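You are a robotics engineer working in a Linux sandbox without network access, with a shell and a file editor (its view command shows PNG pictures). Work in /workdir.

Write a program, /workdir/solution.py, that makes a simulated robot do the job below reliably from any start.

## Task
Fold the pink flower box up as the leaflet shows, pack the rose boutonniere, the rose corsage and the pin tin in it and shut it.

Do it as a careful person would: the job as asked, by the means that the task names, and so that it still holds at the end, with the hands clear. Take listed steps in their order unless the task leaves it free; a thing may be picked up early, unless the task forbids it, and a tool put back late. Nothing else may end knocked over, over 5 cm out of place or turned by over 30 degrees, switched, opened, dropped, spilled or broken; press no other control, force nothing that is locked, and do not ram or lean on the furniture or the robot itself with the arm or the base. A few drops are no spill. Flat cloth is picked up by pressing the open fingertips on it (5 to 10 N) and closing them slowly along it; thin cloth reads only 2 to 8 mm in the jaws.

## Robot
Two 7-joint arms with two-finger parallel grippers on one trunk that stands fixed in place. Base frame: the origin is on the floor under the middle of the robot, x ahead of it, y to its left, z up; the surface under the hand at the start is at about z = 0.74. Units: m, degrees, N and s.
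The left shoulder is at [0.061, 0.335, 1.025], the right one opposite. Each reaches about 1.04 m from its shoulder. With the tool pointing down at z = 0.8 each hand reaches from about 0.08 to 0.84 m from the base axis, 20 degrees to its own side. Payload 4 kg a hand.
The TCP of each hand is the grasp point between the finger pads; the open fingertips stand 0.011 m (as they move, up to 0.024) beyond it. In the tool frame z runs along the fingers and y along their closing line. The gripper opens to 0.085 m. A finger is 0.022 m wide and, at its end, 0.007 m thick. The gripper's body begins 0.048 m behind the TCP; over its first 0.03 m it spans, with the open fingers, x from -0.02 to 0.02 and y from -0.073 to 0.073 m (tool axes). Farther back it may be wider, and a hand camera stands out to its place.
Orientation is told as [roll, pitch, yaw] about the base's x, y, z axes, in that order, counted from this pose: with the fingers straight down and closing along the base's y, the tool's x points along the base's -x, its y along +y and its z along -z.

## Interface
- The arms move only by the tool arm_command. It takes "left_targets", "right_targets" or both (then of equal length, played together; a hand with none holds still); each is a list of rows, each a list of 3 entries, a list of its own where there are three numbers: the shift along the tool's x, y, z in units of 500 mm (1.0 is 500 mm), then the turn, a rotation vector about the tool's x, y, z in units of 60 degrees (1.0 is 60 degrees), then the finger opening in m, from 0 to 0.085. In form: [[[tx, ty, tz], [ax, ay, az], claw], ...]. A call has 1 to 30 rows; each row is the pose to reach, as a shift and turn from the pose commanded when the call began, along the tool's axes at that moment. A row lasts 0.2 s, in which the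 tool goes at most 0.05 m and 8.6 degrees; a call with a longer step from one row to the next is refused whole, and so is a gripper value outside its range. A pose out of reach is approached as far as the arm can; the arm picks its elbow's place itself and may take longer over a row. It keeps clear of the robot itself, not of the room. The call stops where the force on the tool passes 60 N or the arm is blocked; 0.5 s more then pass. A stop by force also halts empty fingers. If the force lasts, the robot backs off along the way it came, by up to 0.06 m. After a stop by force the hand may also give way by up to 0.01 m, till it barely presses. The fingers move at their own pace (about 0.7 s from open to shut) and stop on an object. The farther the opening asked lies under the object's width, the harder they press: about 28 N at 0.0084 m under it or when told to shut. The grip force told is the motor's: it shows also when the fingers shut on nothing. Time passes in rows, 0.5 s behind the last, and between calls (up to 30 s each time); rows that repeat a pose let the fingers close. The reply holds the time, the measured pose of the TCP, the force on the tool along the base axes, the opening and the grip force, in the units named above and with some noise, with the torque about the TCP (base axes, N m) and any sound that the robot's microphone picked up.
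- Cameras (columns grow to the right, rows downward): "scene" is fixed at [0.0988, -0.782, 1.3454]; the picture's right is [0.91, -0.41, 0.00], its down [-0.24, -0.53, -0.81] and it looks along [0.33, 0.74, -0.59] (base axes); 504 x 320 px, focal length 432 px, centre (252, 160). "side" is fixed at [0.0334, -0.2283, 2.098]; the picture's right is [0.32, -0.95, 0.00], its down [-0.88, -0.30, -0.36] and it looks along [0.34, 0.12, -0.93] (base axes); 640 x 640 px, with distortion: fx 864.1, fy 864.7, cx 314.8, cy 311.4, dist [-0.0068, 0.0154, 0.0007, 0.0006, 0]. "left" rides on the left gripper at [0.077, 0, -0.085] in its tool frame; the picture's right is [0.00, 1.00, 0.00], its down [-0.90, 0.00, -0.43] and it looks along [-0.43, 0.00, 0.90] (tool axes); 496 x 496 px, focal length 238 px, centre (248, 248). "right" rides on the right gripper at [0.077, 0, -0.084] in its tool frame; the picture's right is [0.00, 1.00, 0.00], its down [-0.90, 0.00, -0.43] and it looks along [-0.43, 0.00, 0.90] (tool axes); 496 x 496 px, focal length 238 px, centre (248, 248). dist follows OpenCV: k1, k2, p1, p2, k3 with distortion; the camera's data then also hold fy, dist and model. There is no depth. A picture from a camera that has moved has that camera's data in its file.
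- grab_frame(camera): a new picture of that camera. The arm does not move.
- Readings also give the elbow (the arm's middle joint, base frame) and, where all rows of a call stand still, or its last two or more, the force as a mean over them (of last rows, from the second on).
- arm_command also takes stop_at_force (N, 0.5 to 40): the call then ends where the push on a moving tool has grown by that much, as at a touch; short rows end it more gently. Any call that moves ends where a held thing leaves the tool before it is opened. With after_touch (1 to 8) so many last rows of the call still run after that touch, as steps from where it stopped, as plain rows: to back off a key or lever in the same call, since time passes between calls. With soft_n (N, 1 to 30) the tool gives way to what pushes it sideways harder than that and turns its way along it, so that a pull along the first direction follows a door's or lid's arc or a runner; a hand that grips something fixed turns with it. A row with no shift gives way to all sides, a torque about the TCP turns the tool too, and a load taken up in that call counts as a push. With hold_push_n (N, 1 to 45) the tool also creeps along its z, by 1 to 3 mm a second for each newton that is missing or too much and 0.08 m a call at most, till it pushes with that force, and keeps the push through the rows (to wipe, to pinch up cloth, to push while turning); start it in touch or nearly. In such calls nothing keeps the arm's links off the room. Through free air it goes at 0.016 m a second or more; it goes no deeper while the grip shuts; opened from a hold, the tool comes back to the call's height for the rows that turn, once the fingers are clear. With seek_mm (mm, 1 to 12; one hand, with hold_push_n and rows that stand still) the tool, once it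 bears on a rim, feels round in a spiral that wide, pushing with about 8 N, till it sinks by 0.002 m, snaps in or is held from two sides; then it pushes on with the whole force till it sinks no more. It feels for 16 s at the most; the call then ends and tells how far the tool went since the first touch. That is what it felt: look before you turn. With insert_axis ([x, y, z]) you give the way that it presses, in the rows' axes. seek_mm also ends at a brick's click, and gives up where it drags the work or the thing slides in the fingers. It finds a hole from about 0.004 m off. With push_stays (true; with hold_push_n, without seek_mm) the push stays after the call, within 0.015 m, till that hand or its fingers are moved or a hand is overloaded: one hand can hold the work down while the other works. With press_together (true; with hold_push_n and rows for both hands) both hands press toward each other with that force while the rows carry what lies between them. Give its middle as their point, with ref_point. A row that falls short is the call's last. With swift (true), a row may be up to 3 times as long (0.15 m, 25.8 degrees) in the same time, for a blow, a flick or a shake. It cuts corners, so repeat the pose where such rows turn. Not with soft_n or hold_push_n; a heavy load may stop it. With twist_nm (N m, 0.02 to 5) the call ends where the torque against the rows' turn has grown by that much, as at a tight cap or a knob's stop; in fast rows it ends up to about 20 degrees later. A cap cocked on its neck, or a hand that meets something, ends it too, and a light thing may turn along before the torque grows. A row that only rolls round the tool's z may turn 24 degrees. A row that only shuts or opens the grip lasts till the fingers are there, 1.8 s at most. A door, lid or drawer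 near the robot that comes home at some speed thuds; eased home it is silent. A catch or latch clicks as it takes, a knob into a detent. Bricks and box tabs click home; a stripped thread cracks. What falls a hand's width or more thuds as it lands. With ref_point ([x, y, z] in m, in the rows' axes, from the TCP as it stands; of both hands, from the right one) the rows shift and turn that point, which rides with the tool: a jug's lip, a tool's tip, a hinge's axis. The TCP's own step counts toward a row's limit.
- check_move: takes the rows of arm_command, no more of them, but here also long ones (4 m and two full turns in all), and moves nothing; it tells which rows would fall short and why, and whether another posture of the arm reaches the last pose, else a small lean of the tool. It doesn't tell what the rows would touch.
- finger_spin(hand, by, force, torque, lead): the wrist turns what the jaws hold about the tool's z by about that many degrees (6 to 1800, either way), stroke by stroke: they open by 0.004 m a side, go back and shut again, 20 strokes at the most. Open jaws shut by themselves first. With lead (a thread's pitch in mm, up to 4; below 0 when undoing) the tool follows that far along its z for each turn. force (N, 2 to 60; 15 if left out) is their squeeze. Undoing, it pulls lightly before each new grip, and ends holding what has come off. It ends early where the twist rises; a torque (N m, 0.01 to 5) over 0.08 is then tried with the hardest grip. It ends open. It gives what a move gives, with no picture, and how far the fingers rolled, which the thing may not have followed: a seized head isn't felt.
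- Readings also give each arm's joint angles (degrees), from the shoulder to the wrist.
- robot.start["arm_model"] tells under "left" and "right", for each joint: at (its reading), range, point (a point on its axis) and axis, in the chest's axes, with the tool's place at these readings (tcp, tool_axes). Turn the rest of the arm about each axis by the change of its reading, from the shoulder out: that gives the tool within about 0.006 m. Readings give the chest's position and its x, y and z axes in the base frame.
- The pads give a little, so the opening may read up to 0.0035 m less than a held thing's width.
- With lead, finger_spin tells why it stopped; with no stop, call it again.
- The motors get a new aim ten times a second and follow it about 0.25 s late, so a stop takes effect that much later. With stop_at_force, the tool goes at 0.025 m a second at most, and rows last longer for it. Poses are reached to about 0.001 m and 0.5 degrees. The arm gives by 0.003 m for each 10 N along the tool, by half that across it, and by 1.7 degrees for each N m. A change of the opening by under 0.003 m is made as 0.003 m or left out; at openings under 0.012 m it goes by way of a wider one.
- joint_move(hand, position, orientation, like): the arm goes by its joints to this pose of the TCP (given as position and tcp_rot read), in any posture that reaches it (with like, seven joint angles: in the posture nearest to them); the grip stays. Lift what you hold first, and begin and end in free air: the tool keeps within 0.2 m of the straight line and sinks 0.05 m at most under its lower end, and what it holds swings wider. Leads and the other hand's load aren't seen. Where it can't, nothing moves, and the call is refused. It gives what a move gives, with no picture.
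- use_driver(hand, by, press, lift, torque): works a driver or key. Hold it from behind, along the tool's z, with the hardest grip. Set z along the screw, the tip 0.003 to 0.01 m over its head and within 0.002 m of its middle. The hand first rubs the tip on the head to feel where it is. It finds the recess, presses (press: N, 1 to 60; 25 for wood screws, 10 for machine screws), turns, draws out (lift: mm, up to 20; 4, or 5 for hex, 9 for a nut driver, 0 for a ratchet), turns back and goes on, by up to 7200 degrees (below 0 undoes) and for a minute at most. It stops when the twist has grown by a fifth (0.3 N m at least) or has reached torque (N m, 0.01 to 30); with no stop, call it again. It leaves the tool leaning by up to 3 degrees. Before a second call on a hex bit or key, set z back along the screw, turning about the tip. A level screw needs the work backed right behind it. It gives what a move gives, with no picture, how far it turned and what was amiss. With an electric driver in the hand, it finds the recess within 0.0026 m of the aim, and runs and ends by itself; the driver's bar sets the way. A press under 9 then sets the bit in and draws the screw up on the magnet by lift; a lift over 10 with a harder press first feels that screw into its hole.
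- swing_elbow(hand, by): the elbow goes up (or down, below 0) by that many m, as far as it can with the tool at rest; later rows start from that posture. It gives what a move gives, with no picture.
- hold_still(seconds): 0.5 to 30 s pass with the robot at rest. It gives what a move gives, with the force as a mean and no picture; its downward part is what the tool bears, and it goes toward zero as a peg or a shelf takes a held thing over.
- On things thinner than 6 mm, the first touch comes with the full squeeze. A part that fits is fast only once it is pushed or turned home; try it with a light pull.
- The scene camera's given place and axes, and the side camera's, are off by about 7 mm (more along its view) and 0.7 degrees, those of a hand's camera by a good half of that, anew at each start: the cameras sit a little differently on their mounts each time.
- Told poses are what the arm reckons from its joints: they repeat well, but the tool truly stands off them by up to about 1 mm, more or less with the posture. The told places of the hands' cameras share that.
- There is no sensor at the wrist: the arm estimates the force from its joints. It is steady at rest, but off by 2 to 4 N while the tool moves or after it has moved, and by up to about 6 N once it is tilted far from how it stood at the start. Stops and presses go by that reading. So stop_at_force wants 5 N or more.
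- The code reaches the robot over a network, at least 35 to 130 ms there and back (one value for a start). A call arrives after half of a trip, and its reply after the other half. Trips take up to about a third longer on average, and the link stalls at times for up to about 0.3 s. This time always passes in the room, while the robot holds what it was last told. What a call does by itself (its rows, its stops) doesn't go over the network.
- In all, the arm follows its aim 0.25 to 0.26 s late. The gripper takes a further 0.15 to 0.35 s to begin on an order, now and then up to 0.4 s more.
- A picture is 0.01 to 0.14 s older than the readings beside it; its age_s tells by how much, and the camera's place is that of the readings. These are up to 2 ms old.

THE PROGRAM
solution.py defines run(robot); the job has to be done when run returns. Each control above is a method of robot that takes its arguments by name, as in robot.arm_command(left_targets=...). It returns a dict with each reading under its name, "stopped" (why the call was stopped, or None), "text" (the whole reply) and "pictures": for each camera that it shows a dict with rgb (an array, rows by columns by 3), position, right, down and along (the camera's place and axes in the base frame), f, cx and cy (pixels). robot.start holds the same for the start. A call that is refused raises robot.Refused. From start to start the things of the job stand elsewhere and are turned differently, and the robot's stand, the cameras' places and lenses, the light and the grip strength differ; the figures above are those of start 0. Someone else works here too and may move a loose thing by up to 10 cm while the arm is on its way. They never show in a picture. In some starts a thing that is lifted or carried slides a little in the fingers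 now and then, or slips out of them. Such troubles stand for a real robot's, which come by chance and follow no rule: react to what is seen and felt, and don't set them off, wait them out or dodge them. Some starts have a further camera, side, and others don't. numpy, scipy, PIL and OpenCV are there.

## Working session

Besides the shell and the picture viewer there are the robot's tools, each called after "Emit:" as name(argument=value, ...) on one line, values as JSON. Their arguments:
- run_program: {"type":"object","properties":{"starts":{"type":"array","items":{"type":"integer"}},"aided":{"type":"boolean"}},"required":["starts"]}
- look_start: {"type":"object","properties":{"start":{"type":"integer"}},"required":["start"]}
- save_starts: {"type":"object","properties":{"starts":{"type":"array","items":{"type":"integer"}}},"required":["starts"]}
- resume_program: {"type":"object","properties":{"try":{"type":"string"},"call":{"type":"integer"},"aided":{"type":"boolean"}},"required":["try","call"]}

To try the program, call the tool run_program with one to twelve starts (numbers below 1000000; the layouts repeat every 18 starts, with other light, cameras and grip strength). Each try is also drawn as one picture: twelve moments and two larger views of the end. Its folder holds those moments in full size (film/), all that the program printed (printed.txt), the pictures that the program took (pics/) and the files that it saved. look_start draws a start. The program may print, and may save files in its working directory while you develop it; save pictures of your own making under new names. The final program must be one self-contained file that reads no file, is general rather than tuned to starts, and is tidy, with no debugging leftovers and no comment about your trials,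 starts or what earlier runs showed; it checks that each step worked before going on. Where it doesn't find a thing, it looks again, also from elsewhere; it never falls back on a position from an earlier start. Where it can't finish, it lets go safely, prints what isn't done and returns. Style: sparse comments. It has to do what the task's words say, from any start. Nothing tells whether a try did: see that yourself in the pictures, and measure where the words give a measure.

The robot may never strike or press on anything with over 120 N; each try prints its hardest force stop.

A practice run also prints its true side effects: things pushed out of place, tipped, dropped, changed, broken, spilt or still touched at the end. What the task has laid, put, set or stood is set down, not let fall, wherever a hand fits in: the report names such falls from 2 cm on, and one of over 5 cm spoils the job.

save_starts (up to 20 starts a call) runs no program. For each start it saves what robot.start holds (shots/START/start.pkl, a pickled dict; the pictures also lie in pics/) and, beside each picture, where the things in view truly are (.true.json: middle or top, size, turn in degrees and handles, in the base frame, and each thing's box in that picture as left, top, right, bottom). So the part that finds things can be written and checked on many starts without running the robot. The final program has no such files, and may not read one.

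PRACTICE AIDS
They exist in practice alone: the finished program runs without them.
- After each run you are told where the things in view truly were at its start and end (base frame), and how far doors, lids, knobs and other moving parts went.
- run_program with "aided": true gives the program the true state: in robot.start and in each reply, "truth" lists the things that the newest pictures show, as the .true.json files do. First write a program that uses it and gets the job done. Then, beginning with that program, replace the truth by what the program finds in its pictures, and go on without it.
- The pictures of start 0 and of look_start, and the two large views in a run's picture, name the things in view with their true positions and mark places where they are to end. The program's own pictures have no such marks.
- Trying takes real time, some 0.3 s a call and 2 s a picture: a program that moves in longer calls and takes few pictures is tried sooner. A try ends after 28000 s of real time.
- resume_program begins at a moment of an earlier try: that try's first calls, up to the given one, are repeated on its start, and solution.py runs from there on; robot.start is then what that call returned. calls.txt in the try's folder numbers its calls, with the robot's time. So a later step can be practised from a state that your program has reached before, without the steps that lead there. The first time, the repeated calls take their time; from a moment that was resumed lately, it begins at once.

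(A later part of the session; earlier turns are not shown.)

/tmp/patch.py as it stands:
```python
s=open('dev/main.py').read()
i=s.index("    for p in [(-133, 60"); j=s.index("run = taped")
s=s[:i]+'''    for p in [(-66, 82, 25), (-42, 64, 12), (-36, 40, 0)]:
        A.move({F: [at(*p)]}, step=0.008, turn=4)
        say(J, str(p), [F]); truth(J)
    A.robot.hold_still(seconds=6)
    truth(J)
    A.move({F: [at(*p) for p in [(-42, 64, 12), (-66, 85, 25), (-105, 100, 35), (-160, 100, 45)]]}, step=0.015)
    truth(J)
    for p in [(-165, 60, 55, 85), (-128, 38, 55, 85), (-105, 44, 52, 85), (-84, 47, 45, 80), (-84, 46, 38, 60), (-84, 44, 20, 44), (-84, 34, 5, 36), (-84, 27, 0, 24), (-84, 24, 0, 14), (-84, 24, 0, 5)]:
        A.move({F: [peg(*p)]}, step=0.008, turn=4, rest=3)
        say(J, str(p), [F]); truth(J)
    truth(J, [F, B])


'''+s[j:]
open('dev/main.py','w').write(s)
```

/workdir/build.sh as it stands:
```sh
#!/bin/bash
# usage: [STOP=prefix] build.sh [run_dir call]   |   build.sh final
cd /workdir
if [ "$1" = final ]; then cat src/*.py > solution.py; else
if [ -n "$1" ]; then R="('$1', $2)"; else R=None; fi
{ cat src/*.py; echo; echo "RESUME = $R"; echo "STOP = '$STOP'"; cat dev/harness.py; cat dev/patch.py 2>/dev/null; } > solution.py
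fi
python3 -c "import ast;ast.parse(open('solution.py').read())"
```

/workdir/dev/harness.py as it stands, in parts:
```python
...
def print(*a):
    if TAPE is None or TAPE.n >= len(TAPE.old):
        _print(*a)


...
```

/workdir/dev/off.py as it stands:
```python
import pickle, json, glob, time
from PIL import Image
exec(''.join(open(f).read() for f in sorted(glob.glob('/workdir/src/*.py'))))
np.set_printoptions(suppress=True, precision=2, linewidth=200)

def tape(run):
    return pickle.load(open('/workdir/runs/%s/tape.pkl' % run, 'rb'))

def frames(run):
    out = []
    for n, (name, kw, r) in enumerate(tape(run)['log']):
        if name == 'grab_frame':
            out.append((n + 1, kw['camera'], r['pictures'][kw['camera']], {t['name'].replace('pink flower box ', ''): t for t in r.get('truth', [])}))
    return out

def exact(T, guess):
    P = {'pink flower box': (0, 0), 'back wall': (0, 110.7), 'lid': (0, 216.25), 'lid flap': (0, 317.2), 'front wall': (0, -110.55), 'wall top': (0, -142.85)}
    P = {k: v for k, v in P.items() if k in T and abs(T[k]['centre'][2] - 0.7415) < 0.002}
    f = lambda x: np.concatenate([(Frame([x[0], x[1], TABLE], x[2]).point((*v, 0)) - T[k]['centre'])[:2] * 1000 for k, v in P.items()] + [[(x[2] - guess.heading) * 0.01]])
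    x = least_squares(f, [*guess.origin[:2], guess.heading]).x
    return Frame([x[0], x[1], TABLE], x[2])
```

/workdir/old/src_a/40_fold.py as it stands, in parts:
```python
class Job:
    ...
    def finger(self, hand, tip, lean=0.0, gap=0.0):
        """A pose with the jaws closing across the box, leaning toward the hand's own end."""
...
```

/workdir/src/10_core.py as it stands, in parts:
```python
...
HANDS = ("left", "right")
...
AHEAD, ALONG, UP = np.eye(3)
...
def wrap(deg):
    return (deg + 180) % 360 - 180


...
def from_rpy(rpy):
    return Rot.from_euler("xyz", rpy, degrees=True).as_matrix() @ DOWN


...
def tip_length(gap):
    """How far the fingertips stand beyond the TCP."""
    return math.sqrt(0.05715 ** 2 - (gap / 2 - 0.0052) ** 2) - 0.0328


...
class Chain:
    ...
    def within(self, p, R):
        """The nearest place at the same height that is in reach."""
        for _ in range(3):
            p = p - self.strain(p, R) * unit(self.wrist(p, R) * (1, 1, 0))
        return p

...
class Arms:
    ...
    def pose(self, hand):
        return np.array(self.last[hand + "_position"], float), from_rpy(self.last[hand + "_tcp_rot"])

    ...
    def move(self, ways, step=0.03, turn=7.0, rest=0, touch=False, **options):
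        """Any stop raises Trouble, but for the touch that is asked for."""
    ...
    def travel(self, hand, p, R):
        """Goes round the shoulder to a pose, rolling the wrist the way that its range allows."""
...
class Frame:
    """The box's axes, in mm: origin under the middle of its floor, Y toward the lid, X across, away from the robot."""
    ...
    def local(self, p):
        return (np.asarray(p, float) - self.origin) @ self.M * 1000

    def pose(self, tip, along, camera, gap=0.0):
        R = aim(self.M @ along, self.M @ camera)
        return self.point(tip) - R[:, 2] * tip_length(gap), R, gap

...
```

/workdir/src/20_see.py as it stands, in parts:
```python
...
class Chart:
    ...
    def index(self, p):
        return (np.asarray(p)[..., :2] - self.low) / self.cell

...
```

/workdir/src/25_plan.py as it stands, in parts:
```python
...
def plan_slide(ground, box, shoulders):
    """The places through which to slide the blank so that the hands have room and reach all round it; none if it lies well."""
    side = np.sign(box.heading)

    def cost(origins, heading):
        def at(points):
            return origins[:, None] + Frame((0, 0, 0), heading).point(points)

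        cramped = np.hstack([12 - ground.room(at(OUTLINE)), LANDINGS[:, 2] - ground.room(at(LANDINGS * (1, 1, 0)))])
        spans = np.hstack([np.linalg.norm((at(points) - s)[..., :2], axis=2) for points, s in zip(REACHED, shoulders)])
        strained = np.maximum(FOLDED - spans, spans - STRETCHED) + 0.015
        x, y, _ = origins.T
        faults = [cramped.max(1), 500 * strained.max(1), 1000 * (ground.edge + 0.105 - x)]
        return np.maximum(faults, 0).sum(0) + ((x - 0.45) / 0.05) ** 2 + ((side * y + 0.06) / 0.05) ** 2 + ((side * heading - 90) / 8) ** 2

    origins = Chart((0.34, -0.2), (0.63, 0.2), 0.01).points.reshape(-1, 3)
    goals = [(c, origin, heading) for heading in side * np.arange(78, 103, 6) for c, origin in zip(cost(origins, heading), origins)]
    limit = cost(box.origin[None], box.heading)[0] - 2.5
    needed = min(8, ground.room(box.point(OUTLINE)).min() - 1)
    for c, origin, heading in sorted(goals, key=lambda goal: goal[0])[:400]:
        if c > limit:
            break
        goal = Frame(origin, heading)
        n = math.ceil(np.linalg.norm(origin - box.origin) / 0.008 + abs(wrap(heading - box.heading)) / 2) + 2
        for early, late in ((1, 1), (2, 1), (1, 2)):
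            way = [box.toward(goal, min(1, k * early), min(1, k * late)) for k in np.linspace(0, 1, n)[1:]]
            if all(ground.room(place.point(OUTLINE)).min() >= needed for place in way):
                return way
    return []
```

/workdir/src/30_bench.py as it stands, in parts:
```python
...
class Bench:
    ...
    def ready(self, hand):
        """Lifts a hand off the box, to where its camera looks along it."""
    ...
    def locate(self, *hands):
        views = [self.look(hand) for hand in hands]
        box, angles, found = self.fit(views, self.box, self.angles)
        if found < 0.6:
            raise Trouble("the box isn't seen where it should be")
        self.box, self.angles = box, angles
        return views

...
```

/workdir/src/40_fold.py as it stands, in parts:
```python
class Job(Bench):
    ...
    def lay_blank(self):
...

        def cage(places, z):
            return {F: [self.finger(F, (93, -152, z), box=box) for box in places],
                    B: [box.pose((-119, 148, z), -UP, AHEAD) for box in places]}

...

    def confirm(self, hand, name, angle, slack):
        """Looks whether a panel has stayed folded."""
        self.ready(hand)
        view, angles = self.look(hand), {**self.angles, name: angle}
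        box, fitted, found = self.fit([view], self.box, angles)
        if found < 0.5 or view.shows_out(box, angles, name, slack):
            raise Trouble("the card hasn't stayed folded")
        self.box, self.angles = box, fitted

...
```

View /tmp/a.png

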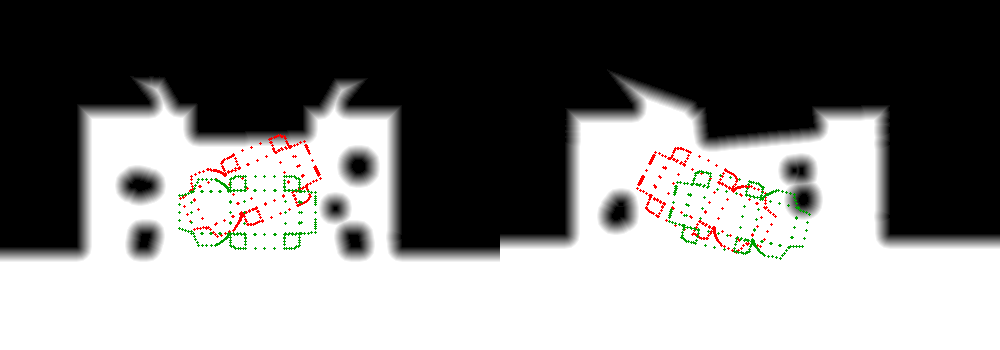

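Emit:
run_program(starts=[14,16,6,2], aided=true)

```text
start 14: the program ran to its end; ended at 107 s after 57 calls; force stops 0; side effects: none; picture: runs/031_start14/film.png
truly, at the start (base frame, m): pink flower box middle [0.579, -0.064, 0.741], turned 23.0 degrees; rose boutonniere middle [0.45, -0.332, 0.753], turned -33.0 degrees; pink flower box inside top [0.578, -0.063, 0.743], turned 23.0 degrees; rose corsage middle [0.554, 0.435, 0.755], turned 76.0 degrees; pin tin middle [0.627, -0.435, 0.75], turned -116.0 degrees; pink flower box back wall middle [0.534, 0.037, 0.741], turned to -0.0 degrees (shut 90.0, open 0.0); pink flower box lid middle [0.493, 0.134, 0.741], turned to 0.0 degrees (shut 90.0, open 0.0); pink flower box right back ear middle [0.642, 0.08, 0.741], turned to 0.0 degrees (shut 90.0, open 0.0); pink flower box right lid wing middle [0.587, 0.179, 0.741], turned to 0.0 degrees (shut 90.0, open 0.0); pink flower box left back ear middle [0.43, -0.011, 0.741], turned to 0.0 degrees (shut 90.0, open 0.0); pink flower box left lid wing middle [0.395, 0.096, 0.741], turned to 0.0 degrees (shut 90.0, open 0.0); pink flower box lid flap middle [0.452, 0.227, 0.741], turned to 0.0 degrees (shut 90.0, open 0.0); pink flower box left front ear middle [0.515, -0.209, 0.741], turned to -0.0 degrees (shut 90.0, open 0.0); pink flower box right side middle [0.685, -0.018, 0.741], turned to -0.0 degrees (shut 90.0, open 0.0); pink flower box left side middle [0.472, -0.11, 0.741], turned to -0.0 degrees (shut 90.0, open 0.0); pink flower box wall top middle [0.635, -0.196, 0.741], turned to -0.0 degrees (shut 90.0, open 0.0)
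truly, at the end (base frame, m): pink flower box middle [0.456, -0.059, 0.742], turned -1.0 degrees; rose boutonniere middle [0.45, -0.332, 0.753], turned -33.0 degrees; pink flower box inside top [0.457, -0.057, 0.743], turned -1.0 degrees; rose corsage middle [0.554, 0.435, 0.755], turned 76.0 degrees; pin tin middle [0.627, -0.435, 0.75], turned -116.0 degrees; pink flower box wall top middle [0.453, -0.202, 0.741], turned to 0.1 degrees (shut 90.0, open 0.0); pink flower box front wall middle [0.454, -0.17, 0.742], turned to -0.0 degrees (shut 90.0, open 0.0); pink flower box inner wall middle [0.452, -0.234, 0.742], turned to 0.0 degrees (shut 90.0, open 0.0); pink flower box left front ear middle [0.338, -0.164, 0.742], turned to 0.0 degrees (shut 90.0, open 0.0); pink flower box lid flap middle [0.464, 0.258, 0.741], turned to 0.0 degrees (shut 90.0, open 0.0); pink flower box right front ear middle [0.569, -0.169, 0.742], turned to 0.0 degrees (shut 90.0, open 0.0); pink flower box lid middle [0.462, 0.157, 0.741], turned to 0.0 degrees (shut 90.0, open 0.0); pink flower box left lid wing middle [0.358, 0.163, 0.742], turned to 0.0 degrees (shut 90.0, open 0.0); pink flower box left side middle [0.341, -0.056, 0.742], turned to -0.0 degrees (shut 90.0, open 0.0); pink flower box right side middle [0.572, -0.062, 0.742], turned to 0.0 degrees (shut 90.0, open 0.0); pink flower box right lid wing middle [0.566, 0.158, 0.742], turned to 0.0 degrees (shut 90.0, open 0.0)
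truly, parts that move: pink flower box back wall turns from 90 (shut) to 0 (open) degrees: -0 at the start, -0.1 to -0 on the way, -0.1 at the end; pink flower box lid turns from 90 (shut) to 0 (open) degrees: 0 at the start, 0 to 0 on the way, 0 at the end; pink flower box right back ear turns from 90 (shut) to 0 (open) degrees: 0 at the start, 0 to 0 on the way, 0 at the end; pink flower box right lid wing turns from 90 (shut) to 0 (open) degrees: 0 at the start, 0 to 0 on the way, 0 at the end; pink flower box left back ear turns from 90 (shut) to 0 (open) degrees: 0 at the start, -0.1 to 0 on the way, -0 at the end; pink flower box left lid wing turns from 90 (shut) to 0 (open) degrees: 0 at the start, 0 to 0 on the way, 0 at the end; pink flower box lid flap turns from 90 (shut) to 0 (open) degrees: 0 at the start, 0 to 0 on the way, 0 at the end; pink flower box left front ear turns from 90 (shut) to 0 (open) degrees: -0 at the start, -0 to -0 on the way, 0 at the end
#0 t=0 finding the blank
  #12 fit2 0.83 [ 0.574 -0.06 ] 113.5 | T  | off [ 2.7 -5.4] -0.5 t0
  #22 fit8 1.00 [ 0.579 -0.064] 113.5 | T  | off [ 0.1 -0.5] -0.5 t0 [ 1.  -3.   0.7  0.   0.1 -0.1] [ 0.7 -3.5  4.   0.   0.3  0.5]
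#22 t=50 laying the blank within reach
  plan [ 0.45 -0.06] 90.0 29 edge 0.292
  #27 fit2 0.95 [ 0.579 -0.064] 113.5 | T  | off [-0.1  0.6] -0.5 t0
  plan [ 0.45 -0.06] 90.0 29 edge 0.292
  #40 fit2 1.00 [ 0.518 -0.069] 100.8 | T  | off [-0.9 -0.5] 0.2 t0
  plan [ 0.45 -0.06] 90.0 15 edge 0.292
  #45 fit2 0.95 [ 0.518 -0.07 ] 100.9 | T  | off [-1.   0.4] 0.1 t0
  plan [ 0.45 -0.06] 90.0 16 edge 0.292
  #57 fit2 1.00 [ 0.457 -0.059] 88.6 | T  | off [-1.3 -0.4] 0.4 t0

start 16: the program ran to its end; ended at 118 s after 73 calls; force stops 0; side effects: none; picture: runs/031_start16/film.png
truly, at the start (base frame, m): pink flower box middle [0.527, 0.234, 0.741], turned 153.0 degrees; rose boutonniere middle [0.594, -0.198, 0.753], turned 19.0 degrees; pink flower box inside top [0.527, 0.232, 0.743], turned 153.0 degrees; rose corsage middle [0.446, 0.52, 0.755], turned -28.0 degrees; pin tin middle [0.499, -0.212, 0.75], turned 31.0 degrees; pink flower box right front ear middle [0.473, 0.382, 0.741], turned to -0.0 degrees (shut 90.0, open 0.0); pink flower box wall top middle [0.592, 0.361, 0.741], turned to -0.0 degrees (shut 90.0, open 0.0); pink flower box front wall middle [0.577, 0.333, 0.741], turned to -0.0 degrees (shut 90.0, open 0.0); pink flower box inner wall middle [0.606, 0.39, 0.741], turned to -0.0 degrees (shut 90.0, open 0.0); pink flower box right side middle [0.424, 0.286, 0.741], turned to -0.0 degrees (shut 90.0, open 0.0); pink flower box left front ear middle [0.679, 0.278, 0.741], turned to -0.0 degrees (shut 90.0, open 0.0); pink flower box lid flap middle [0.384, -0.049, 0.741], turned to 0.0 degrees (shut 90.0, open 0.0); pink flower box left lid wing middle [0.521, -0.01, 0.741], turned to 0.0 degrees (shut 90.0, open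 0.0); pink flower box right back ear middle [0.376, 0.19, 0.741], turned to 0.0 degrees (shut 90.0, open 0.0); pink flower box left side middle [0.631, 0.181, 0.741], turned to -0.0 degrees (shut 90.0, open 0.0); pink flower box lid middle [0.43, 0.041, 0.741], turned to 0.0 degrees (shut 90.0, open 0.0)
truly, at the end (base frame, m): pink flower box middle [0.447, 0.112, 0.742], turned 167.0 degrees; rose boutonniere middle [0.594, -0.198, 0.753], turned 19.0 degrees; pink flower box inside top [0.446, 0.111, 0.743], turned 167.0 degrees; rose corsage middle [0.446, 0.52, 0.755], turned -28.0 degrees; pin tin middle [0.499, -0.212, 0.75], turned 31.0 degrees; pink flower box wall top middle [0.479, 0.252, 0.742], turned to -0.0 degrees (shut 90.0, open 0.0); pink flower box front wall middle [0.472, 0.22, 0.742], turned to 0.0 degrees (shut 90.0, open 0.0); pink flower box inner wall middle [0.486, 0.283, 0.742], turned to 0.1 degrees (shut 90.0, open 0.0); pink flower box left front ear middle [0.583, 0.191, 0.742], turned to 0.0 degrees (shut 90.0, open 0.0); pink flower box lid flap middle [0.376, -0.197, 0.742], turned to 0.3 degrees (shut 90.0, open 0.0); pink flower box right front ear middle [0.358, 0.243, 0.742], turned to 0.0 degrees (shut 90.0, open 0.0); pink flower box lid middle [0.398, -0.098, 0.741], turned to 0.0 degrees (shut 90.0, open 0.0); pink flower box left side middle [0.559, 0.087, 0.742], turned to 0.0 degrees (shut 90.0, open 0.0); pink flower box left lid wing middle [0.499, -0.125, 0.742], turned to 0.1 degrees (shut 90.0, open 0.0); pink flower box right lid wing middle [0.296, -0.078, 0.741], turned to -1.3 degrees (shut 90.0, open 0.0); pink flower box right side middle [0.334, 0.138, 0.742], turned to 0.1 degrees (shut 90.0, open 0.0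)
truly, parts that move: pink flower box right front ear turns from 90 (shut) to 0 (open) degrees: -0 at the start, -0 to -0 on the way, 0 at the end; pink flower box wall top turns from 90 (shut) to 0 (open) degrees: -0 at the start, -0.1 to -0 on the way, -0 at the end; pink flower box front wall turns from 90 (shut) to 0 (open) degrees: -0 at the start, -0.1 to -0 on the way, 0 at the end; pink flower box inner wall turns from 90 (shut) to 0 (open) degrees: -0 at the start, -0 to 0.1 on the way, 0.1 at the end; pink flower box right side turns from 90 (shut) to 0 (open) degrees: -0 at the start, -0 to 0.1 on the way, 0.1 at the end; pink flower box left front ear turns from 90 (shut) to 0 (open) degrees: -0 at the start, -0 to -0 on the way, 0 at the end; pink flower box lid flap turns from 90 (shut) to 0 (open) degrees: 0 at the start, 0 to 0.3 on the way, 0.3 at the end; pink flower box left lid wing turns from 90 (shut) to 0 (open) degrees: 0 at the start, 0 to 0.1 on the way, 0.1 at the end
#0 t=0 finding the blank
  #12 fit2 0.57 [0.531 0.241] -117.2 | T  | off [-0.1  7.7] 0.2 t0
  #22 fit8 0.99 [0.527 0.233] -116.9 | T  | off [-0.2 -0.5] -0.1 t0 [-2.1 -0.5 15.1  0.1  0.1  0.2] [ 4.1  2.9  6.2  0.3  0.2 -0.1]
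#22 t=47 laying the blank within reach
  plan [0.45 0.11] -102.00000000000001 27 edge 0.340
  #27 fit2 0.89 [0.528 0.234] -117.0 | T  | off [-0.6  0.4] 0.0 t0
  plan [0.45 0.11] -102.0 27 edge 0.340
  #39 fit2 1.00 [0.445 0.119] -106.2 | T  | off [-0.4 -0.2] 0.2 t0
  plan [0.45 0.11] -102.00000000000001 5 edge 0.340
  #44 fit2 0.96 [0.446 0.119] -106.2 | T  | off [-1.4  0.2] 0.2 t0
  plan [0.45 0.11] -102.0 5 edge 0.340
  #56 fit2 0.99 [0.447 0.113] -103.0 | T  | off [0.3 0.5] -0.0 t0
  plan [0.45 0.11] -102.00000000000001 3 edge 0.340
  #61 fit2 0.97 [0.448 0.113] -103.1 | T  | off [-0.5  1.1] 0.1 t0
  #73 fit2 0.99 [0.447 0.113] -103.0 | T  | off [0.1 0.6] 0.0 t0

start 6: the program ran to its end; ended at 101 s after 56 calls; force stops 0; side effects: none; picture: runs/031_start6/film.png
truly, at the start (base frame, m): pink flower box middle [0.377, -0.125, 0.741], turned 19.0 degrees; rose boutonniere middle [0.381, -0.398, 0.753], turned -16.0 degrees; pink flower box inside top [0.377, -0.123, 0.743], turned 19.0 degrees; rose corsage middle [0.657, 0.313, 0.755], turned 104.0 degrees; pin tin middle [0.47, -0.344, 0.75], turned 8.0 degrees; pink flower box back wall middle [0.342, -0.02, 0.741], turned to -0.0 degrees (shut 90.0, open 0.0); pink flower box right back ear middle [0.452, 0.014, 0.741], turned to 0.0 degrees (shut 90.0, open 0.0); pink flower box inner wall middle [0.433, -0.29, 0.741], turned to -0.0 degrees (shut 90.0, open 0.0); pink flower box lid middle [0.308, 0.08, 0.741], turned to -0.0 degrees (shut 90.0, open 0.0); pink flower box right lid wing middle [0.406, 0.117, 0.741], turned to 0.0 degrees (shut 90.0, open 0.0); pink flower box wall top middle [0.423, -0.26, 0.741], turned to -0.0 degrees (shut 90.0, open 0.0); pink flower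 box front wall middle [0.412, -0.23, 0.741], turned to -0.0 degrees (shut 90.0, open 0.0); pink flower box right front ear middle [0.521, -0.19, 0.741], turned to -0.0 degrees (shut 90.0, open 0.0); pink flower box right side middle [0.487, -0.088, 0.741], turned to -0.0 degrees (shut 90.0, open 0.0); pink flower box left back ear middle [0.233, -0.059, 0.741], turned to 0.0 degrees (shut 90.0, open 0.0); pink flower box left lid wing middle [0.208, 0.05, 0.741], turned to 0.0 degrees (shut 90.0, open 0.0)
truly, at the end (base frame, m): pink flower box middle [0.4, -0.014, 0.742], turned -5.0 degrees; rose boutonniere middle [0.381, -0.398, 0.753], turned -16.0 degrees; pink flower box inside top [0.4, -0.012, 0.743], turned -5.0 degrees; rose corsage middle [0.657, 0.313, 0.755], turned 104.0 degrees; pin tin middle [0.47, -0.344, 0.75], turned 8.0 degrees; pink flower box wall top middle [0.388, -0.157, 0.742], turned to 0.0 degrees (shut 90.0, open 0.0); pink flower box front wall middle [0.39, -0.124, 0.742], turned to -0.0 degrees (shut 90.0, open 0.0); pink flower box inner wall middle [0.385, -0.188, 0.742], turned to 0.1 degrees (shut 90.0, open 0.0); pink flower box left front ear middle [0.276, -0.111, 0.742], turned to 0.1 degrees (shut 90.0, open 0.0); pink flower box lid flap middle [0.428, 0.302, 0.742], turned to 0.3 degrees (shut 90.0, open 0.0); pink flower box right front ear middle [0.506, -0.131, 0.742], turned to 0.0 degrees (shut 90.0, open 0.0); pink flower box lid middle [0.419, 0.202, 0.742], turned to 0.0 degrees (shut 90.0, open 0.0); pink flower box left side middle [0.285, -0.004, 0.742], turned to 0.0 degrees (shut 90.0, open 0.0); pink flower box right lid wing middle [0.523, 0.196, 0.742], turned to 0.1 degrees (shut 90.0, open 0.0);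 pink flower box right side middle [0.515, -0.024, 0.742], turned to 0.0 degrees (shut 90.0, open 0.0); pink flower box left lid wing middle [0.315, 0.214, 0.742], turned to -0.0 degrees (shut 90.0, open 0.0)
truly, parts that move: pink flower box back wall turns from 90 (shut) to 0 (open) degrees: -0 at the start, -0 to -0 on the way, 0 at the end; pink flower box right back ear turns from 90 (shut) to 0 (open) degrees: 0 at the start, 0 to 0 on the way, 0 at the end; pink flower box inner wall turns from 90 (shut) to 0 (open) degrees: -0 at the start, -0 to 0.1 on the way, 0.1 at the end; pink flower box lid turns from 90 (shut) to 0 (open) degrees: -0 at the start, -0 to -0 on the way, 0 at the end; pink flower box right lid wing turns from 90 (shut) to 0 (open) degrees: 0 at the start, 0 to 0.1 on the way, 0.1 at the end; pink flower box wall top turns from 90 (shut) to 0 (open) degrees: -0 at the start, -0 to -0 on the way, 0 at the end; pink flower box front wall turns from 90 (shut) to 0 (open) degrees: -0 at the start, -0 to -0 on the way, -0 at the end; pink flower box right front ear turns from 90 (shut) to 0 (open) degrees: -0 at the start, -0 to -0 on the way, 0 at the end
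#0 t=0 finding the blank
  #12 fit2 0.79 [ 0.382 -0.131] 108.9 | T  | off [-2.6  7.3] 0.1 t0
  #22 fit8 0.99 [ 0.377 -0.124] 108.7 | T  | off [ 0.  -1.4] 0.3 t0 [ 0.4 -0.5  5.5 -0.1  0.7 -0.1] [-3.1  5.3  6.   0.2 -0.4 -0.1]
#22 t=49 laying the blank within reach
  plan [ 0.4  -0.01] 84.0 28 edge 0.240
  #27 fit2 0.95 [ 0.377 -0.124] 108.8 | T  | off [-0.6 -1. ] 0.2 t0
  plan [ 0.4  -0.01] 84.0 28 edge 0.240
  #39 fit2 1.00 [ 0.389 -0.04 ] 93.0 | T  | off [ 0.7 -0.8] -0.0 t0
  plan [ 0.4  -0.01] 84.0 10 edge 0.240
  #44 fit2 0.96 [ 0.39  -0.041] 93.0 | T  | off [-0.  -0.5] 0.0 t0
  plan [ 0.4  -0.01] 84.0 10 edge 0.240
  #56 fit2 1.00 [ 0.399 -0.013] 85.1 | T  | off [ 0.8 -1.1] -0.1 t0

start 2: the program ran to its end; ended at 141 s after 80 calls; force stops 0; side effects: none; picture: runs/031_start2/film.png
truly, at the start (base frame, m): pink flower box middle [0.525, 0.008, 0.741], turned -142.0 degrees; rose boutonniere middle [0.529, -0.336, 0.753], turned 21.0 degrees; pink flower box inside top [0.526, 0.006, 0.743], turned -142.0 degrees; rose corsage middle [0.582, 0.376, 0.755], turned -154.0 degrees; pin tin middle [0.44, -0.34, 0.75], turned 4.0 degrees; pink flower box left front ear middle [0.55, 0.163, 0.741], turned to -0.0 degrees (shut 90.0, open 0.0); pink flower box wall top middle [0.437, 0.121, 0.741], turned to -0.0 degrees (shut 90.0, open 0.0); pink flower box front wall middle [0.457, 0.095, 0.741], turned to -0.0 degrees (shut 90.0, open 0.0); pink flower box inner wall middle [0.417, 0.146, 0.741], turned to -0.0 degrees (shut 90.0, open 0.0); pink flower box left side middle [0.616, 0.079, 0.741], turned to -0.0 degrees (shut 90.0, open 0.0); pink flower box right lid wing middle [0.577, -0.23, 0.741], turned to 0.0 degrees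 (shut 90.0, open 0.0); pink flower box right back ear middle [0.5, -0.148, 0.741], turned to 0.0 degrees (shut 90.0, open 0.0); pink flower box right front ear middle [0.367, 0.022, 0.741], turned to -0.0 degrees (shut 90.0, open 0.0); pink flower box right side middle [0.433, -0.063, 0.741], turned to -0.0 degrees (shut 90.0, open 0.0); pink flower box lid middle [0.658, -0.163, 0.741], turned to 0.0 degrees (shut 90.0, open 0.0); pink flower box left back ear middle [0.682, -0.006, 0.741], turned to 0.0 degrees (shut 90.0, open 0.0)
truly, at the end (base frame, m): pink flower box middle [0.465, 0.05, 0.742], turned -172.0 degrees; rose boutonniere middle [0.511, -0.351, 0.753], turned 48.0 degrees; pink flower box inside top [0.465, 0.048, 0.743], turned -172.0 degrees; rose corsage middle [0.582, 0.376, 0.755], turned -154.0 degrees; pin tin middle [0.44, -0.34, 0.75], turned 4.0 degrees; pink flower box wall top middle [0.446, 0.192, 0.742], turned to -0.0 degrees (shut 90.0, open 0.0); pink flower box inner wall middle [0.441, 0.223, 0.742], turned to -0.0 degrees (shut 90.0, open 0.0); pink flower box front wall middle [0.45, 0.16, 0.742], turned to 0.0 degrees (shut 90.0, open 0.0); pink flower box left front ear middle [0.565, 0.172, 0.742], turned to 0.0 degrees (shut 90.0, open 0.0); pink flower box right front ear middle [0.336, 0.141, 0.742], turned to 0.0 degrees (shut 90.0, open 0.0); pink flower box lid flap middle [0.507, -0.264, 0.742], turned to 0.0 degrees (shut 90.0, open 0.0); pink flower box right lid wing middle [0.391, -0.182, 0.742], turned to 0.0 degrees (shut 90.0, open 0.0); pink flower box lid middle [0.494, -0.164, 0.742], turned to 0.0 degrees (shut 90.0, open 0.0); pink flower box left side middle [0.579, 0.065, 0.742], turned to 0.0 degrees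 (shut 90.0, open 0.0); pink flower box right side middle [0.35, 0.034, 0.742], turned to -0.1 degrees (shut 90.0, open 0.0); pink flower box left lid wing middle [0.598, -0.154, 0.742], turned to 0.0 degrees (shut 90.0, open 0.0)
truly, parts that move: pink flower box left front ear turns from 90 (shut) to 0 (open) degrees: -0 at the start, -0 to -0 on the way, 0 at the end; pink flower box wall top turns from 90 (shut) to 0 (open) degrees: -0 at the start, -0 to -0 on the way, -0 at the end; pink flower box front wall turns from 90 (shut) to 0 (open) degrees: -0 at the start, -0 to -0 on the way, 0 at the end; pink flower box inner wall turns from 90 (shut) to 0 (open) degrees: -0 at the start, -0 to -0 on the way, -0 at the end; pink flower box left side turns from 90 (shut) to 0 (open) degrees: -0 at the start, -0 to -0 on the way, 0 at the end; pink flower box right lid wing turns from 90 (shut) to 0 (open) degrees: 0 at the start, 0 to 0 on the way, 0 at the end; pink flower box right back ear turns from 90 (shut) to 0 (open) degrees: 0 at the start, 0 to 0 on the way, -0 at the end; pink flower box right front ear turns from 90 (shut) to 0 (open) degrees: -0 at the start, -0 to -0 on the way, 0 at the end
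#0 t=0 finding the blank
  #12 fit2 0.84 [0.524 0.007] -51.9 | T  | off [ 1.7 -0.4] -0.1 t0
  #22 fit8 0.99 [0.524 0.009] -52.0 | T  | off [0.1 1.3] 0.0 t0 [-2.6  2.2 11.6  0.3  0.  -0. ] [-2.8  1.6  6.1  0.5  0.1  0.1]
#22 t=50 laying the blank within reach
  plan [0.45 0.06] -90.0 32 edge 0.340
  #27 fit2 0.92 [0.523 0.009] -52.3 | T  | off [1.  1.6] 0.3 t0
  plan [0.45 0.06] -90.0 32 edge 0.340
  #40 fit2 1.00 [0.511 0.018] -58.3 | T  | off [-0.9  1.5] -0.7 t0
  plan [0.45 0.06] -90.0 27 edge 0.340
  #45 fit2 0.94 [0.509 0.017] -58.8 | T  | off [0.5 2. ] -0.2 t0
  plan [0.45 0.06] -90.0 26 edge 0.340
  #57 fit2 0.06 [0.454 0.067] -90.4 | T  | off [29.3 31.9] 18.4 t0
Trouble in laying the blank within reach: the box isn't seen where it should be
  #63 fit2 0.98 [0.483 0.036] -71.8 | T  | off [-0.   0.7] -0.2 t0
  plan [0.45 0.06] -90.00000000000001 16 edge 0.340
  #68 fit2 0.97 [0.482 0.037] -72.1 | T  | off [0.9 2. ] 0.1 t0
  plan [0.45 0.06] -90.00000000000001 15 edge 0.340
  #80 fit2 1.00 [0.465 0.051] -82.0 | T  | off [0.1 1.3] 0.0 t0
```

```bash
cd /workdir; cat > dev/calls.py <<'E'
import sys
exec(open('dev/off.py').read())
d=tape(sys.argv[1]); a,b=map(int,sys.argv[2:4])
for n,(name,kw,r) in enumerate(d['log'],1):
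    if a<=n<=b and isinstance(r,dict):
        f=[f for f in d['fits'] if f[0]<=n][-1]; box=Frame(f[6],f[7])
        s='#%d %s t%.1f '%(n,name[:4],r.get('t',0))
        if name!='grab_frame':
            for h in HANDS:
                if name!='arm_command' or h+'_targets' in kw or len(sys.argv)>4:
                    R=from_rpy(r[h+'_tcp_rot']); g=r[h+'_finger_gap']
                    s+='%s(%d) %s F%s g%.1f  '%(h[0],len(kw.get(h+'_targets',[])),np.round(box.local(np.array(r[h+'_position'])+R[:,2]*tip_length(g)),1),np.round(box.M.T@r[h+'_wrist_force'],1),g*1000)
        print(s,r.get('stopped') or '')
E
python3 dev/calls.py 031_start2 26 56; python3 dev/calls.py 031_start14 26 52;  python3 dev/calls.py 031_start16 26 33
```

```text
#26 grab t0.0  
#27 grab t0.0  
#28 arm_ t58.6 l(3) [  92.9 -152.    29.8] F[ 0.4 -0.4  0.3] g0.0  r(3) [-118.7  147.9   30.1] F[-1.3  1.4  2.6] g0.0   
#29 arm_ t60.5 l(2) [  92.9 -152.6    1.3] F[ 0.2 -1.1  1.1] g0.0  r(2) [-118.4  148.4    0.6] F[-0.8  0.7  1.3] g0.0   
#30 arm_ t64.4 l(17) [ 123.2 -156.9    1.1] F[-1.9 -1.7  0.8] g0.0  r(17) [-173.8   59.5    0.8] F[ 0.1 -0.3  0.6] g0.0   
#31 arm_ t68.4 l(17) [ 140.1 -148.8    1.7] F[-1.6 -2.1  1.9] g0.0  r(17) [-211.   -40.4    1.2] F[0.3 0.2 0.6] g0.0   
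#32 arm_ t69.6 l(2) [ 139.9 -148.8   60.4] F[-0.8 -1.1 -0.1] g0.0  r(2) [-210.4  -41.2   60.1] F[-1.5 -2.   1.2] g0.0   
#33 arm_ t70.3 l(1) [ 140.1 -149.    90.6] F[-0.2 -1.7 -0.3] g0.0   
#34 arm_ t71.7 l(4) [ 140.3 -149.4  200.3] F[-0.9 -0.7 -0.8] g0.0   
#35 arm_ t73.0 l(4) [  53.8 -188.3  200.3] F[1.  0.2 0.7] g0.0   
#36 arm_ t73.8 r(1) [-210.9  -40.8   90.2] F[-0.  -0.6  2.3] g0.0   
#37 arm_ t75.2 r(4) [-210.4  -40.1  200.6] F[-1.1 -0.4  1.5] g0.0   
#38 arm_ t78.5 r(14) [-209.7  153.   229.9] F[-1.1 -2.5 -1. ] g0.0   
#39 grab t0.0  
#40 grab t0.0  
#41 arm_ t80.6 l(6) [  93.  -151.5  200.4] F[-0.3 -0.8 -0.4] g0.0   
#42 arm_ t85.0 r(19) [-118.2  148.1  200.6] F[-1.5  1.3  2.5] g0.0   
#43 arm_ t86.5 l(5) [  92.9 -151.9   89.6] F[ 0.6 -1.9  0.6] g0.0  r(5) [-119.2  148.5   89.4] F[-0.9  0.   1.5] g0.0   
#44 grab t0.0  
#45 grab t0.0  
#46 arm_ t88.1 l(3) [  92.7 -151.8   30.1] F[-0.1 -0.3  0. ] g0.0  r(3) [-118.4  148.3   29.9] F[-0.7  0.2  2.6] g0.0   
#47 arm_ t90.0 l(2) [  93.3 -152.2    0.8] F[-0.4 -1.1  1.4] g0.0  r(2) [-119.   148.3    0.2] F[-0.5 -1.6  2.9] g0.0   
#48 arm_ t96.2 l(28) [ 128.9 -149.7    1.2] F[-0.9 -0.4  2.9] g0.0  r(28) [-207.2   -1.6    0.7] F[-0.7  0.5  1.7] g0.0   
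#49 arm_ t97.1 l(2) [ 130.1 -149.4   60.5] F[-1.6 -0.6  0.3] g0.0  r(2) [-207.1   -2.4   60.5] F[-0.3 -0.5  1.8] g0.0   
#50 arm_ t98.0 l(1) [ 129.5 -149.4   90.3] F[-0.6 -0.9 -0.1] g0.0   
#51 arm_ t99.4 l(4) [ 129.  -149.7  199.9] F[ 0.6 -0.6  1.1] g0.0   
#52 arm_ t100.7 l(4) [  38.9 -178.4  199.7] F[ 1.7 -0.6 -1.4] g0.0   
#53 arm_ t101.7 r(1) [-206.7   -1.8   89.9] F[-1.2 -0.3  0.4] g0.0   
#54 arm_ t103.2 r(4) [-206.9   -1.3  200.3] F[ 0.3 -1.   1.3] g0.0   
#55 arm_ t106.5 r(14) [-183.9  189.9  230.3] F[-1.8  0.1  0.9] g0.0   
#56 grab t0.0  
#26 grab t0.0  
#27 grab t0.0  
#28 arm_ t60.4 l(3) [-118.9  148.    30. ] F[-0.6 -0.5 -0.7] g0.0  r(3) [  92.9 -151.7   29.5] F[ 0.4  0.5 -0.3] g0.0   
#29 arm_ t62.4 l(2) [-119.   148.1    1.2] F[ 1.  -0.7 -1. ] g0.0  r(2) [  93.2 -151.7    1.1] F[1.1 1.3 0.6] g0.0   
#30 arm_ t66.2 l(16) [-145.4  198.4    1.4] F[-0.3 -0.9 -1. ] g0.0  r(16) [  -1.5 -138.9    2.7] F[3.  0.3 4.1] g0.0   
#31 arm_ t69.8 l(15) [-166.7  239.1    1.8] F[ 0.4 -0.7 -0.9] g0.0  r(15) [ -91.3 -121.     2.7] F[ 2.7 -0.8  4.1] g0.0   
#32 arm_ t71.0 l(2) [-166.7  239.1   60.1] F[-1.1 -0.2 -1.7] g0.0  r(2) [ -91.7 -120.4   60.4] F[ 1.4  0.  -2.2] g0.0   
#33 arm_ t71.9 r(1) [ -92.  -120.5   90.5] F[ 0.7  0.4 -1.2] g0.0   
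#34 arm_ t73.5 r(4) [ -91.5 -120.9  201. ] F[ 0.4  0.5 -1.1] g0.0   
#35 arm_ t74.9 r(4) [-168.7  -63.6  200.2] F[ 1.6  0.7 -1.6] g0.0   
#36 arm_ t75.7 l(1) [-166.9  239.    90.6] F[ 0.2 -0.4 -0.7] g0.0   
#37 arm_ t77.2 l(4) [-167.1  238.5  199.8] F[ 0.7 -0.4 -0.6] g0.0   
#38 arm_ t80.6 l(14) [  3.5 331.  229.5] F[-0.3  0.5 -1.1] g0.0   
#39 grab t0.0  
#40 grab t0.0  
#41 arm_ t83.1 r(7) [  93.1 -152.1  200.1] F[-0.5 -0.1 -1.1] g0.0   
#42 arm_ t86.4 l(13) [-119.1  147.3  200.4] F[ 0.3 -0.1  0.1] g0.0   
#43 arm_ t88.0 l(5) [-119.3  147.8   89.9] F[-0.3  0.1 -0.2] g0.0  r(5) [  92.5 -152.3   89.4] F[ 0.7  0.3 -0.9] g0.0   
#44 grab t0.0  
#45 grab t0.0  
#46 arm_ t89.7 l(3) [-119.1  147.8   29.4] F[ 0.2 -0.5 -0.3] g0.0  r(3) [  93.1 -152.7   30.3] F[ 1.1  1.1 -0.6] g0.0   
#47 arm_ t91.8 l(2) [-118.9  148.5    0.7] F[-0.3  1.  -0.2] g0.0  r(2) [  93.1 -152.2    0.5] F[ 0.3  1.  -0.5] g0.0   
#48 arm_ t96.0 l(18) [-153.5  190.8    1.5] F[ 0.3 -1.8  1.6] g0.0  r(18) [  -2.5 -143.5    1. ] F[ 1.5  0.  -0.1] g0.0   
#49 arm_ t97.1 l(2) [-153.4  191.1   60. ] F[ 0.6  0.7 -1. ] g0.0  r(2) [  -2.6 -143.9   59.8] F[-0.3  1.3 -1.5] g0.0   
#50 arm_ t97.9 r(1) [  -2.  -144.1   90.2] F[ 1.1  0.8 -1.2] g0.0   
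#51 arm_ t99.3 r(4) [  -2.6 -144.4  200.2] F[ 0.3  1.2 -1.2] g0.0   
#52 arm_ t100.8 r(4) [ -88.8 -104.9  200.1] F[ 0.5  3.  -0.8] g0.0   
#26 grab t0.0  
#27 grab t0.0  
#28 arm_ t56.0 l(3) [  93.1 -151.9   30. ] F[-0.4  2.2  0.7] g0.0  r(3) [-119.1  148.2   30. ] F[ 0.6 -2.  -1.5] g0.0   
#29 arm_ t57.9 l(2) [  92.4 -151.7    1. ] F[-0.2  2.2  0.4] g0.0  r(2) [-119.1  148.4    1. ] F[-0.2 -3.  -1.3] g0.0   
#30 arm_ t64.3 l(29) [ 37.8 -25.    2.2] F[1.9 0.8 2.3] g0.0  r(29) [-89.8 320.2   2.2] F[-0.5 -2.9  1.5] g0.0   
#31 arm_ t65.2 l(2) [ 37.2 -24.7  59.9] F[-0.1  2.2  0.9] g0.0  r(2) [-89.7 319.6  59.5] F[-0.1 -1.3 -2. ] g0.0   
#32 arm_ t66.0 l(1) [ 37.3 -25.2  90.5] F[ 1.1  1.6 -0.3] g0.0   
#33 arm_ t67.4 l(4) [ 38.  -25.4 201.1] F[-1.1  2.2 -0.1] g0.0   
```

View /workdir/runs/031_start2/film.png

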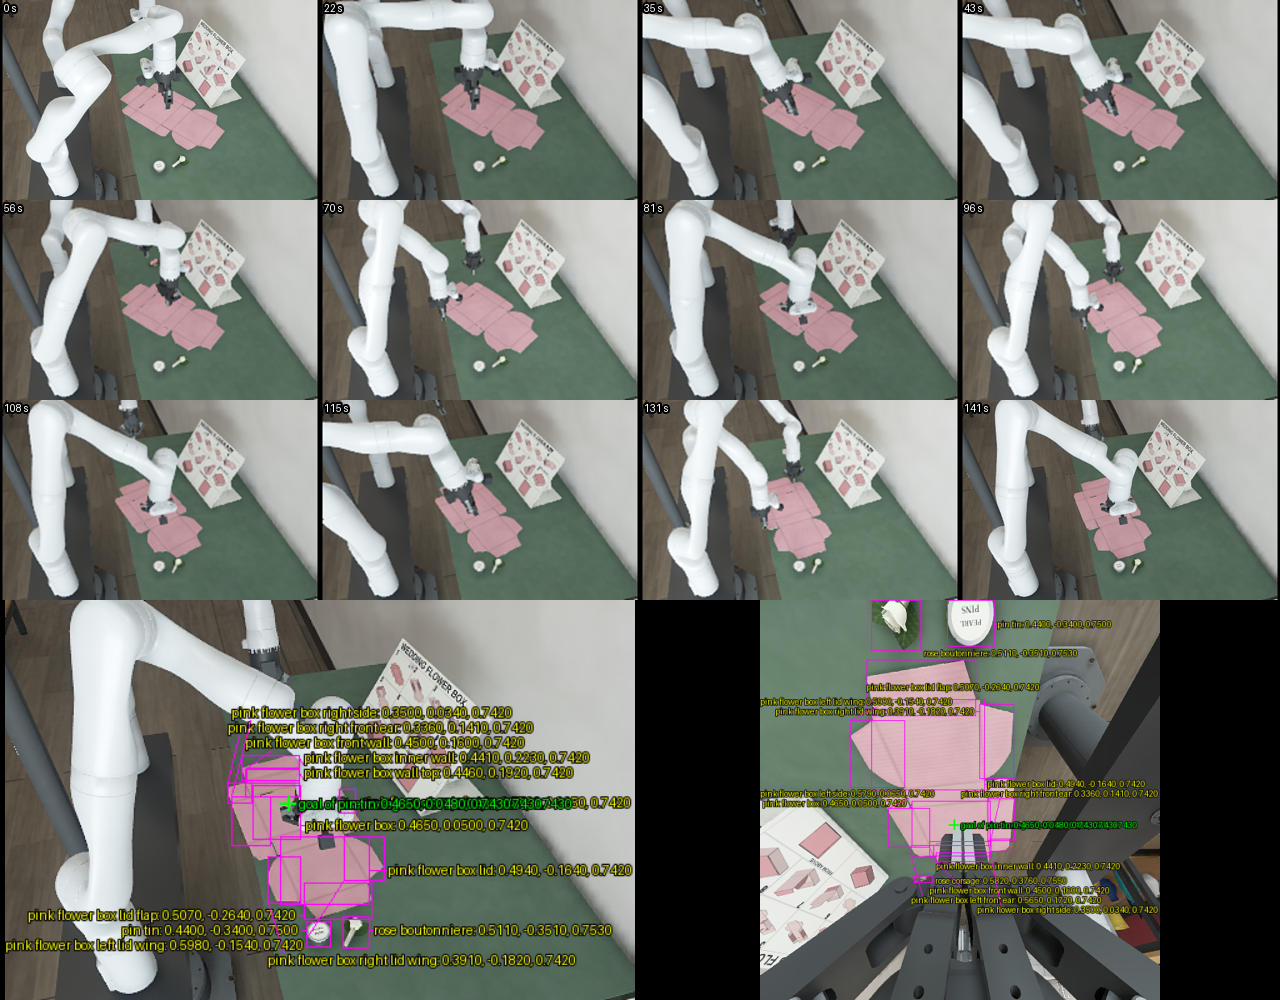

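```bash
cd /workdir; python3 - <<'E'
s=open('src/40_fold.py').read()
a=s.index('        def cage(places, z):'); b=s.index('    def confirm(')
s=s[:a]+'''        def notch(hand, box, z):
            return self.finger(F, (93, -152, z), box=box) if hand == F else box.pose((-119, 148, z), -UP, AHEAD)

        def cage(box, z):
            return {hand: [notch(hand, box, z)] for hand in HANDS}

        def drawn(hand, way):
            """The fingertips rest on the table, but for where they pass onto it over its edge."""
            x = np.array([notch(hand, box, 0)[0][0] for box in way]) - self.ground.edge
            climbs = (x > -0.03) & (x < 0) & (np.gradient(x) > 0)
            return [notch(hand, box, 0.7 if climb else -2) for box, climb in zip(way, climbs)]

        def plan():
            return plan_slide(self.ground, self.box, [A.chain[F].shoulder, A.chain[B].shoulder])

        for _ in range(3):
            if not plan():
                return
            for hand in HANDS:
                p, R, _ = notch(hand, self.box, 200)
                A.travel(hand, A.chain[hand].within(p, R), R)
            A.move(cage(self.box, 90), rest=1)
            self.locate(F, B)
            way = [self.box] * 3 + plan()
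            A.move(cage(self.box, 30))
            A.move(cage(self.box, 1), rest=1, stop_at_force=9)
            A.move({hand: drawn(hand, way) for hand in HANDS}, rest=1)
            self.box = way[-1]
            A.move(cage(self.box, 60))
            self.ready(F)
            self.ready(B)
            self.locate(F, B)

'''+s[b:]
open('src/40_fold.py','w').write(s)
s=open('src/25_plan.py').read()
s=s.replace("[12 - ground.room","[16 - ground.room").replace("needed = min(8,","needed = min(12,")
s=s.replace('''        if c > limit:
            break
        goal = Frame(origin, heading)
        n = math.ceil(np.linalg.norm(origin - box.origin) / 0.008 + abs(wrap(heading - box.heading)) / 2) + 2
''','''        goal = Frame(origin, heading)
        n = math.ceil(np.linalg.norm(origin - box.origin) / 0.008 + abs(wrap(heading - box.heading)) / 1.5) + 2
        if c > limit or n < 6:
            break
''')
open('src/25_plan.py','w').write(s)
E
STOP="laying" ./build.sh
```

```text
(no output)
```

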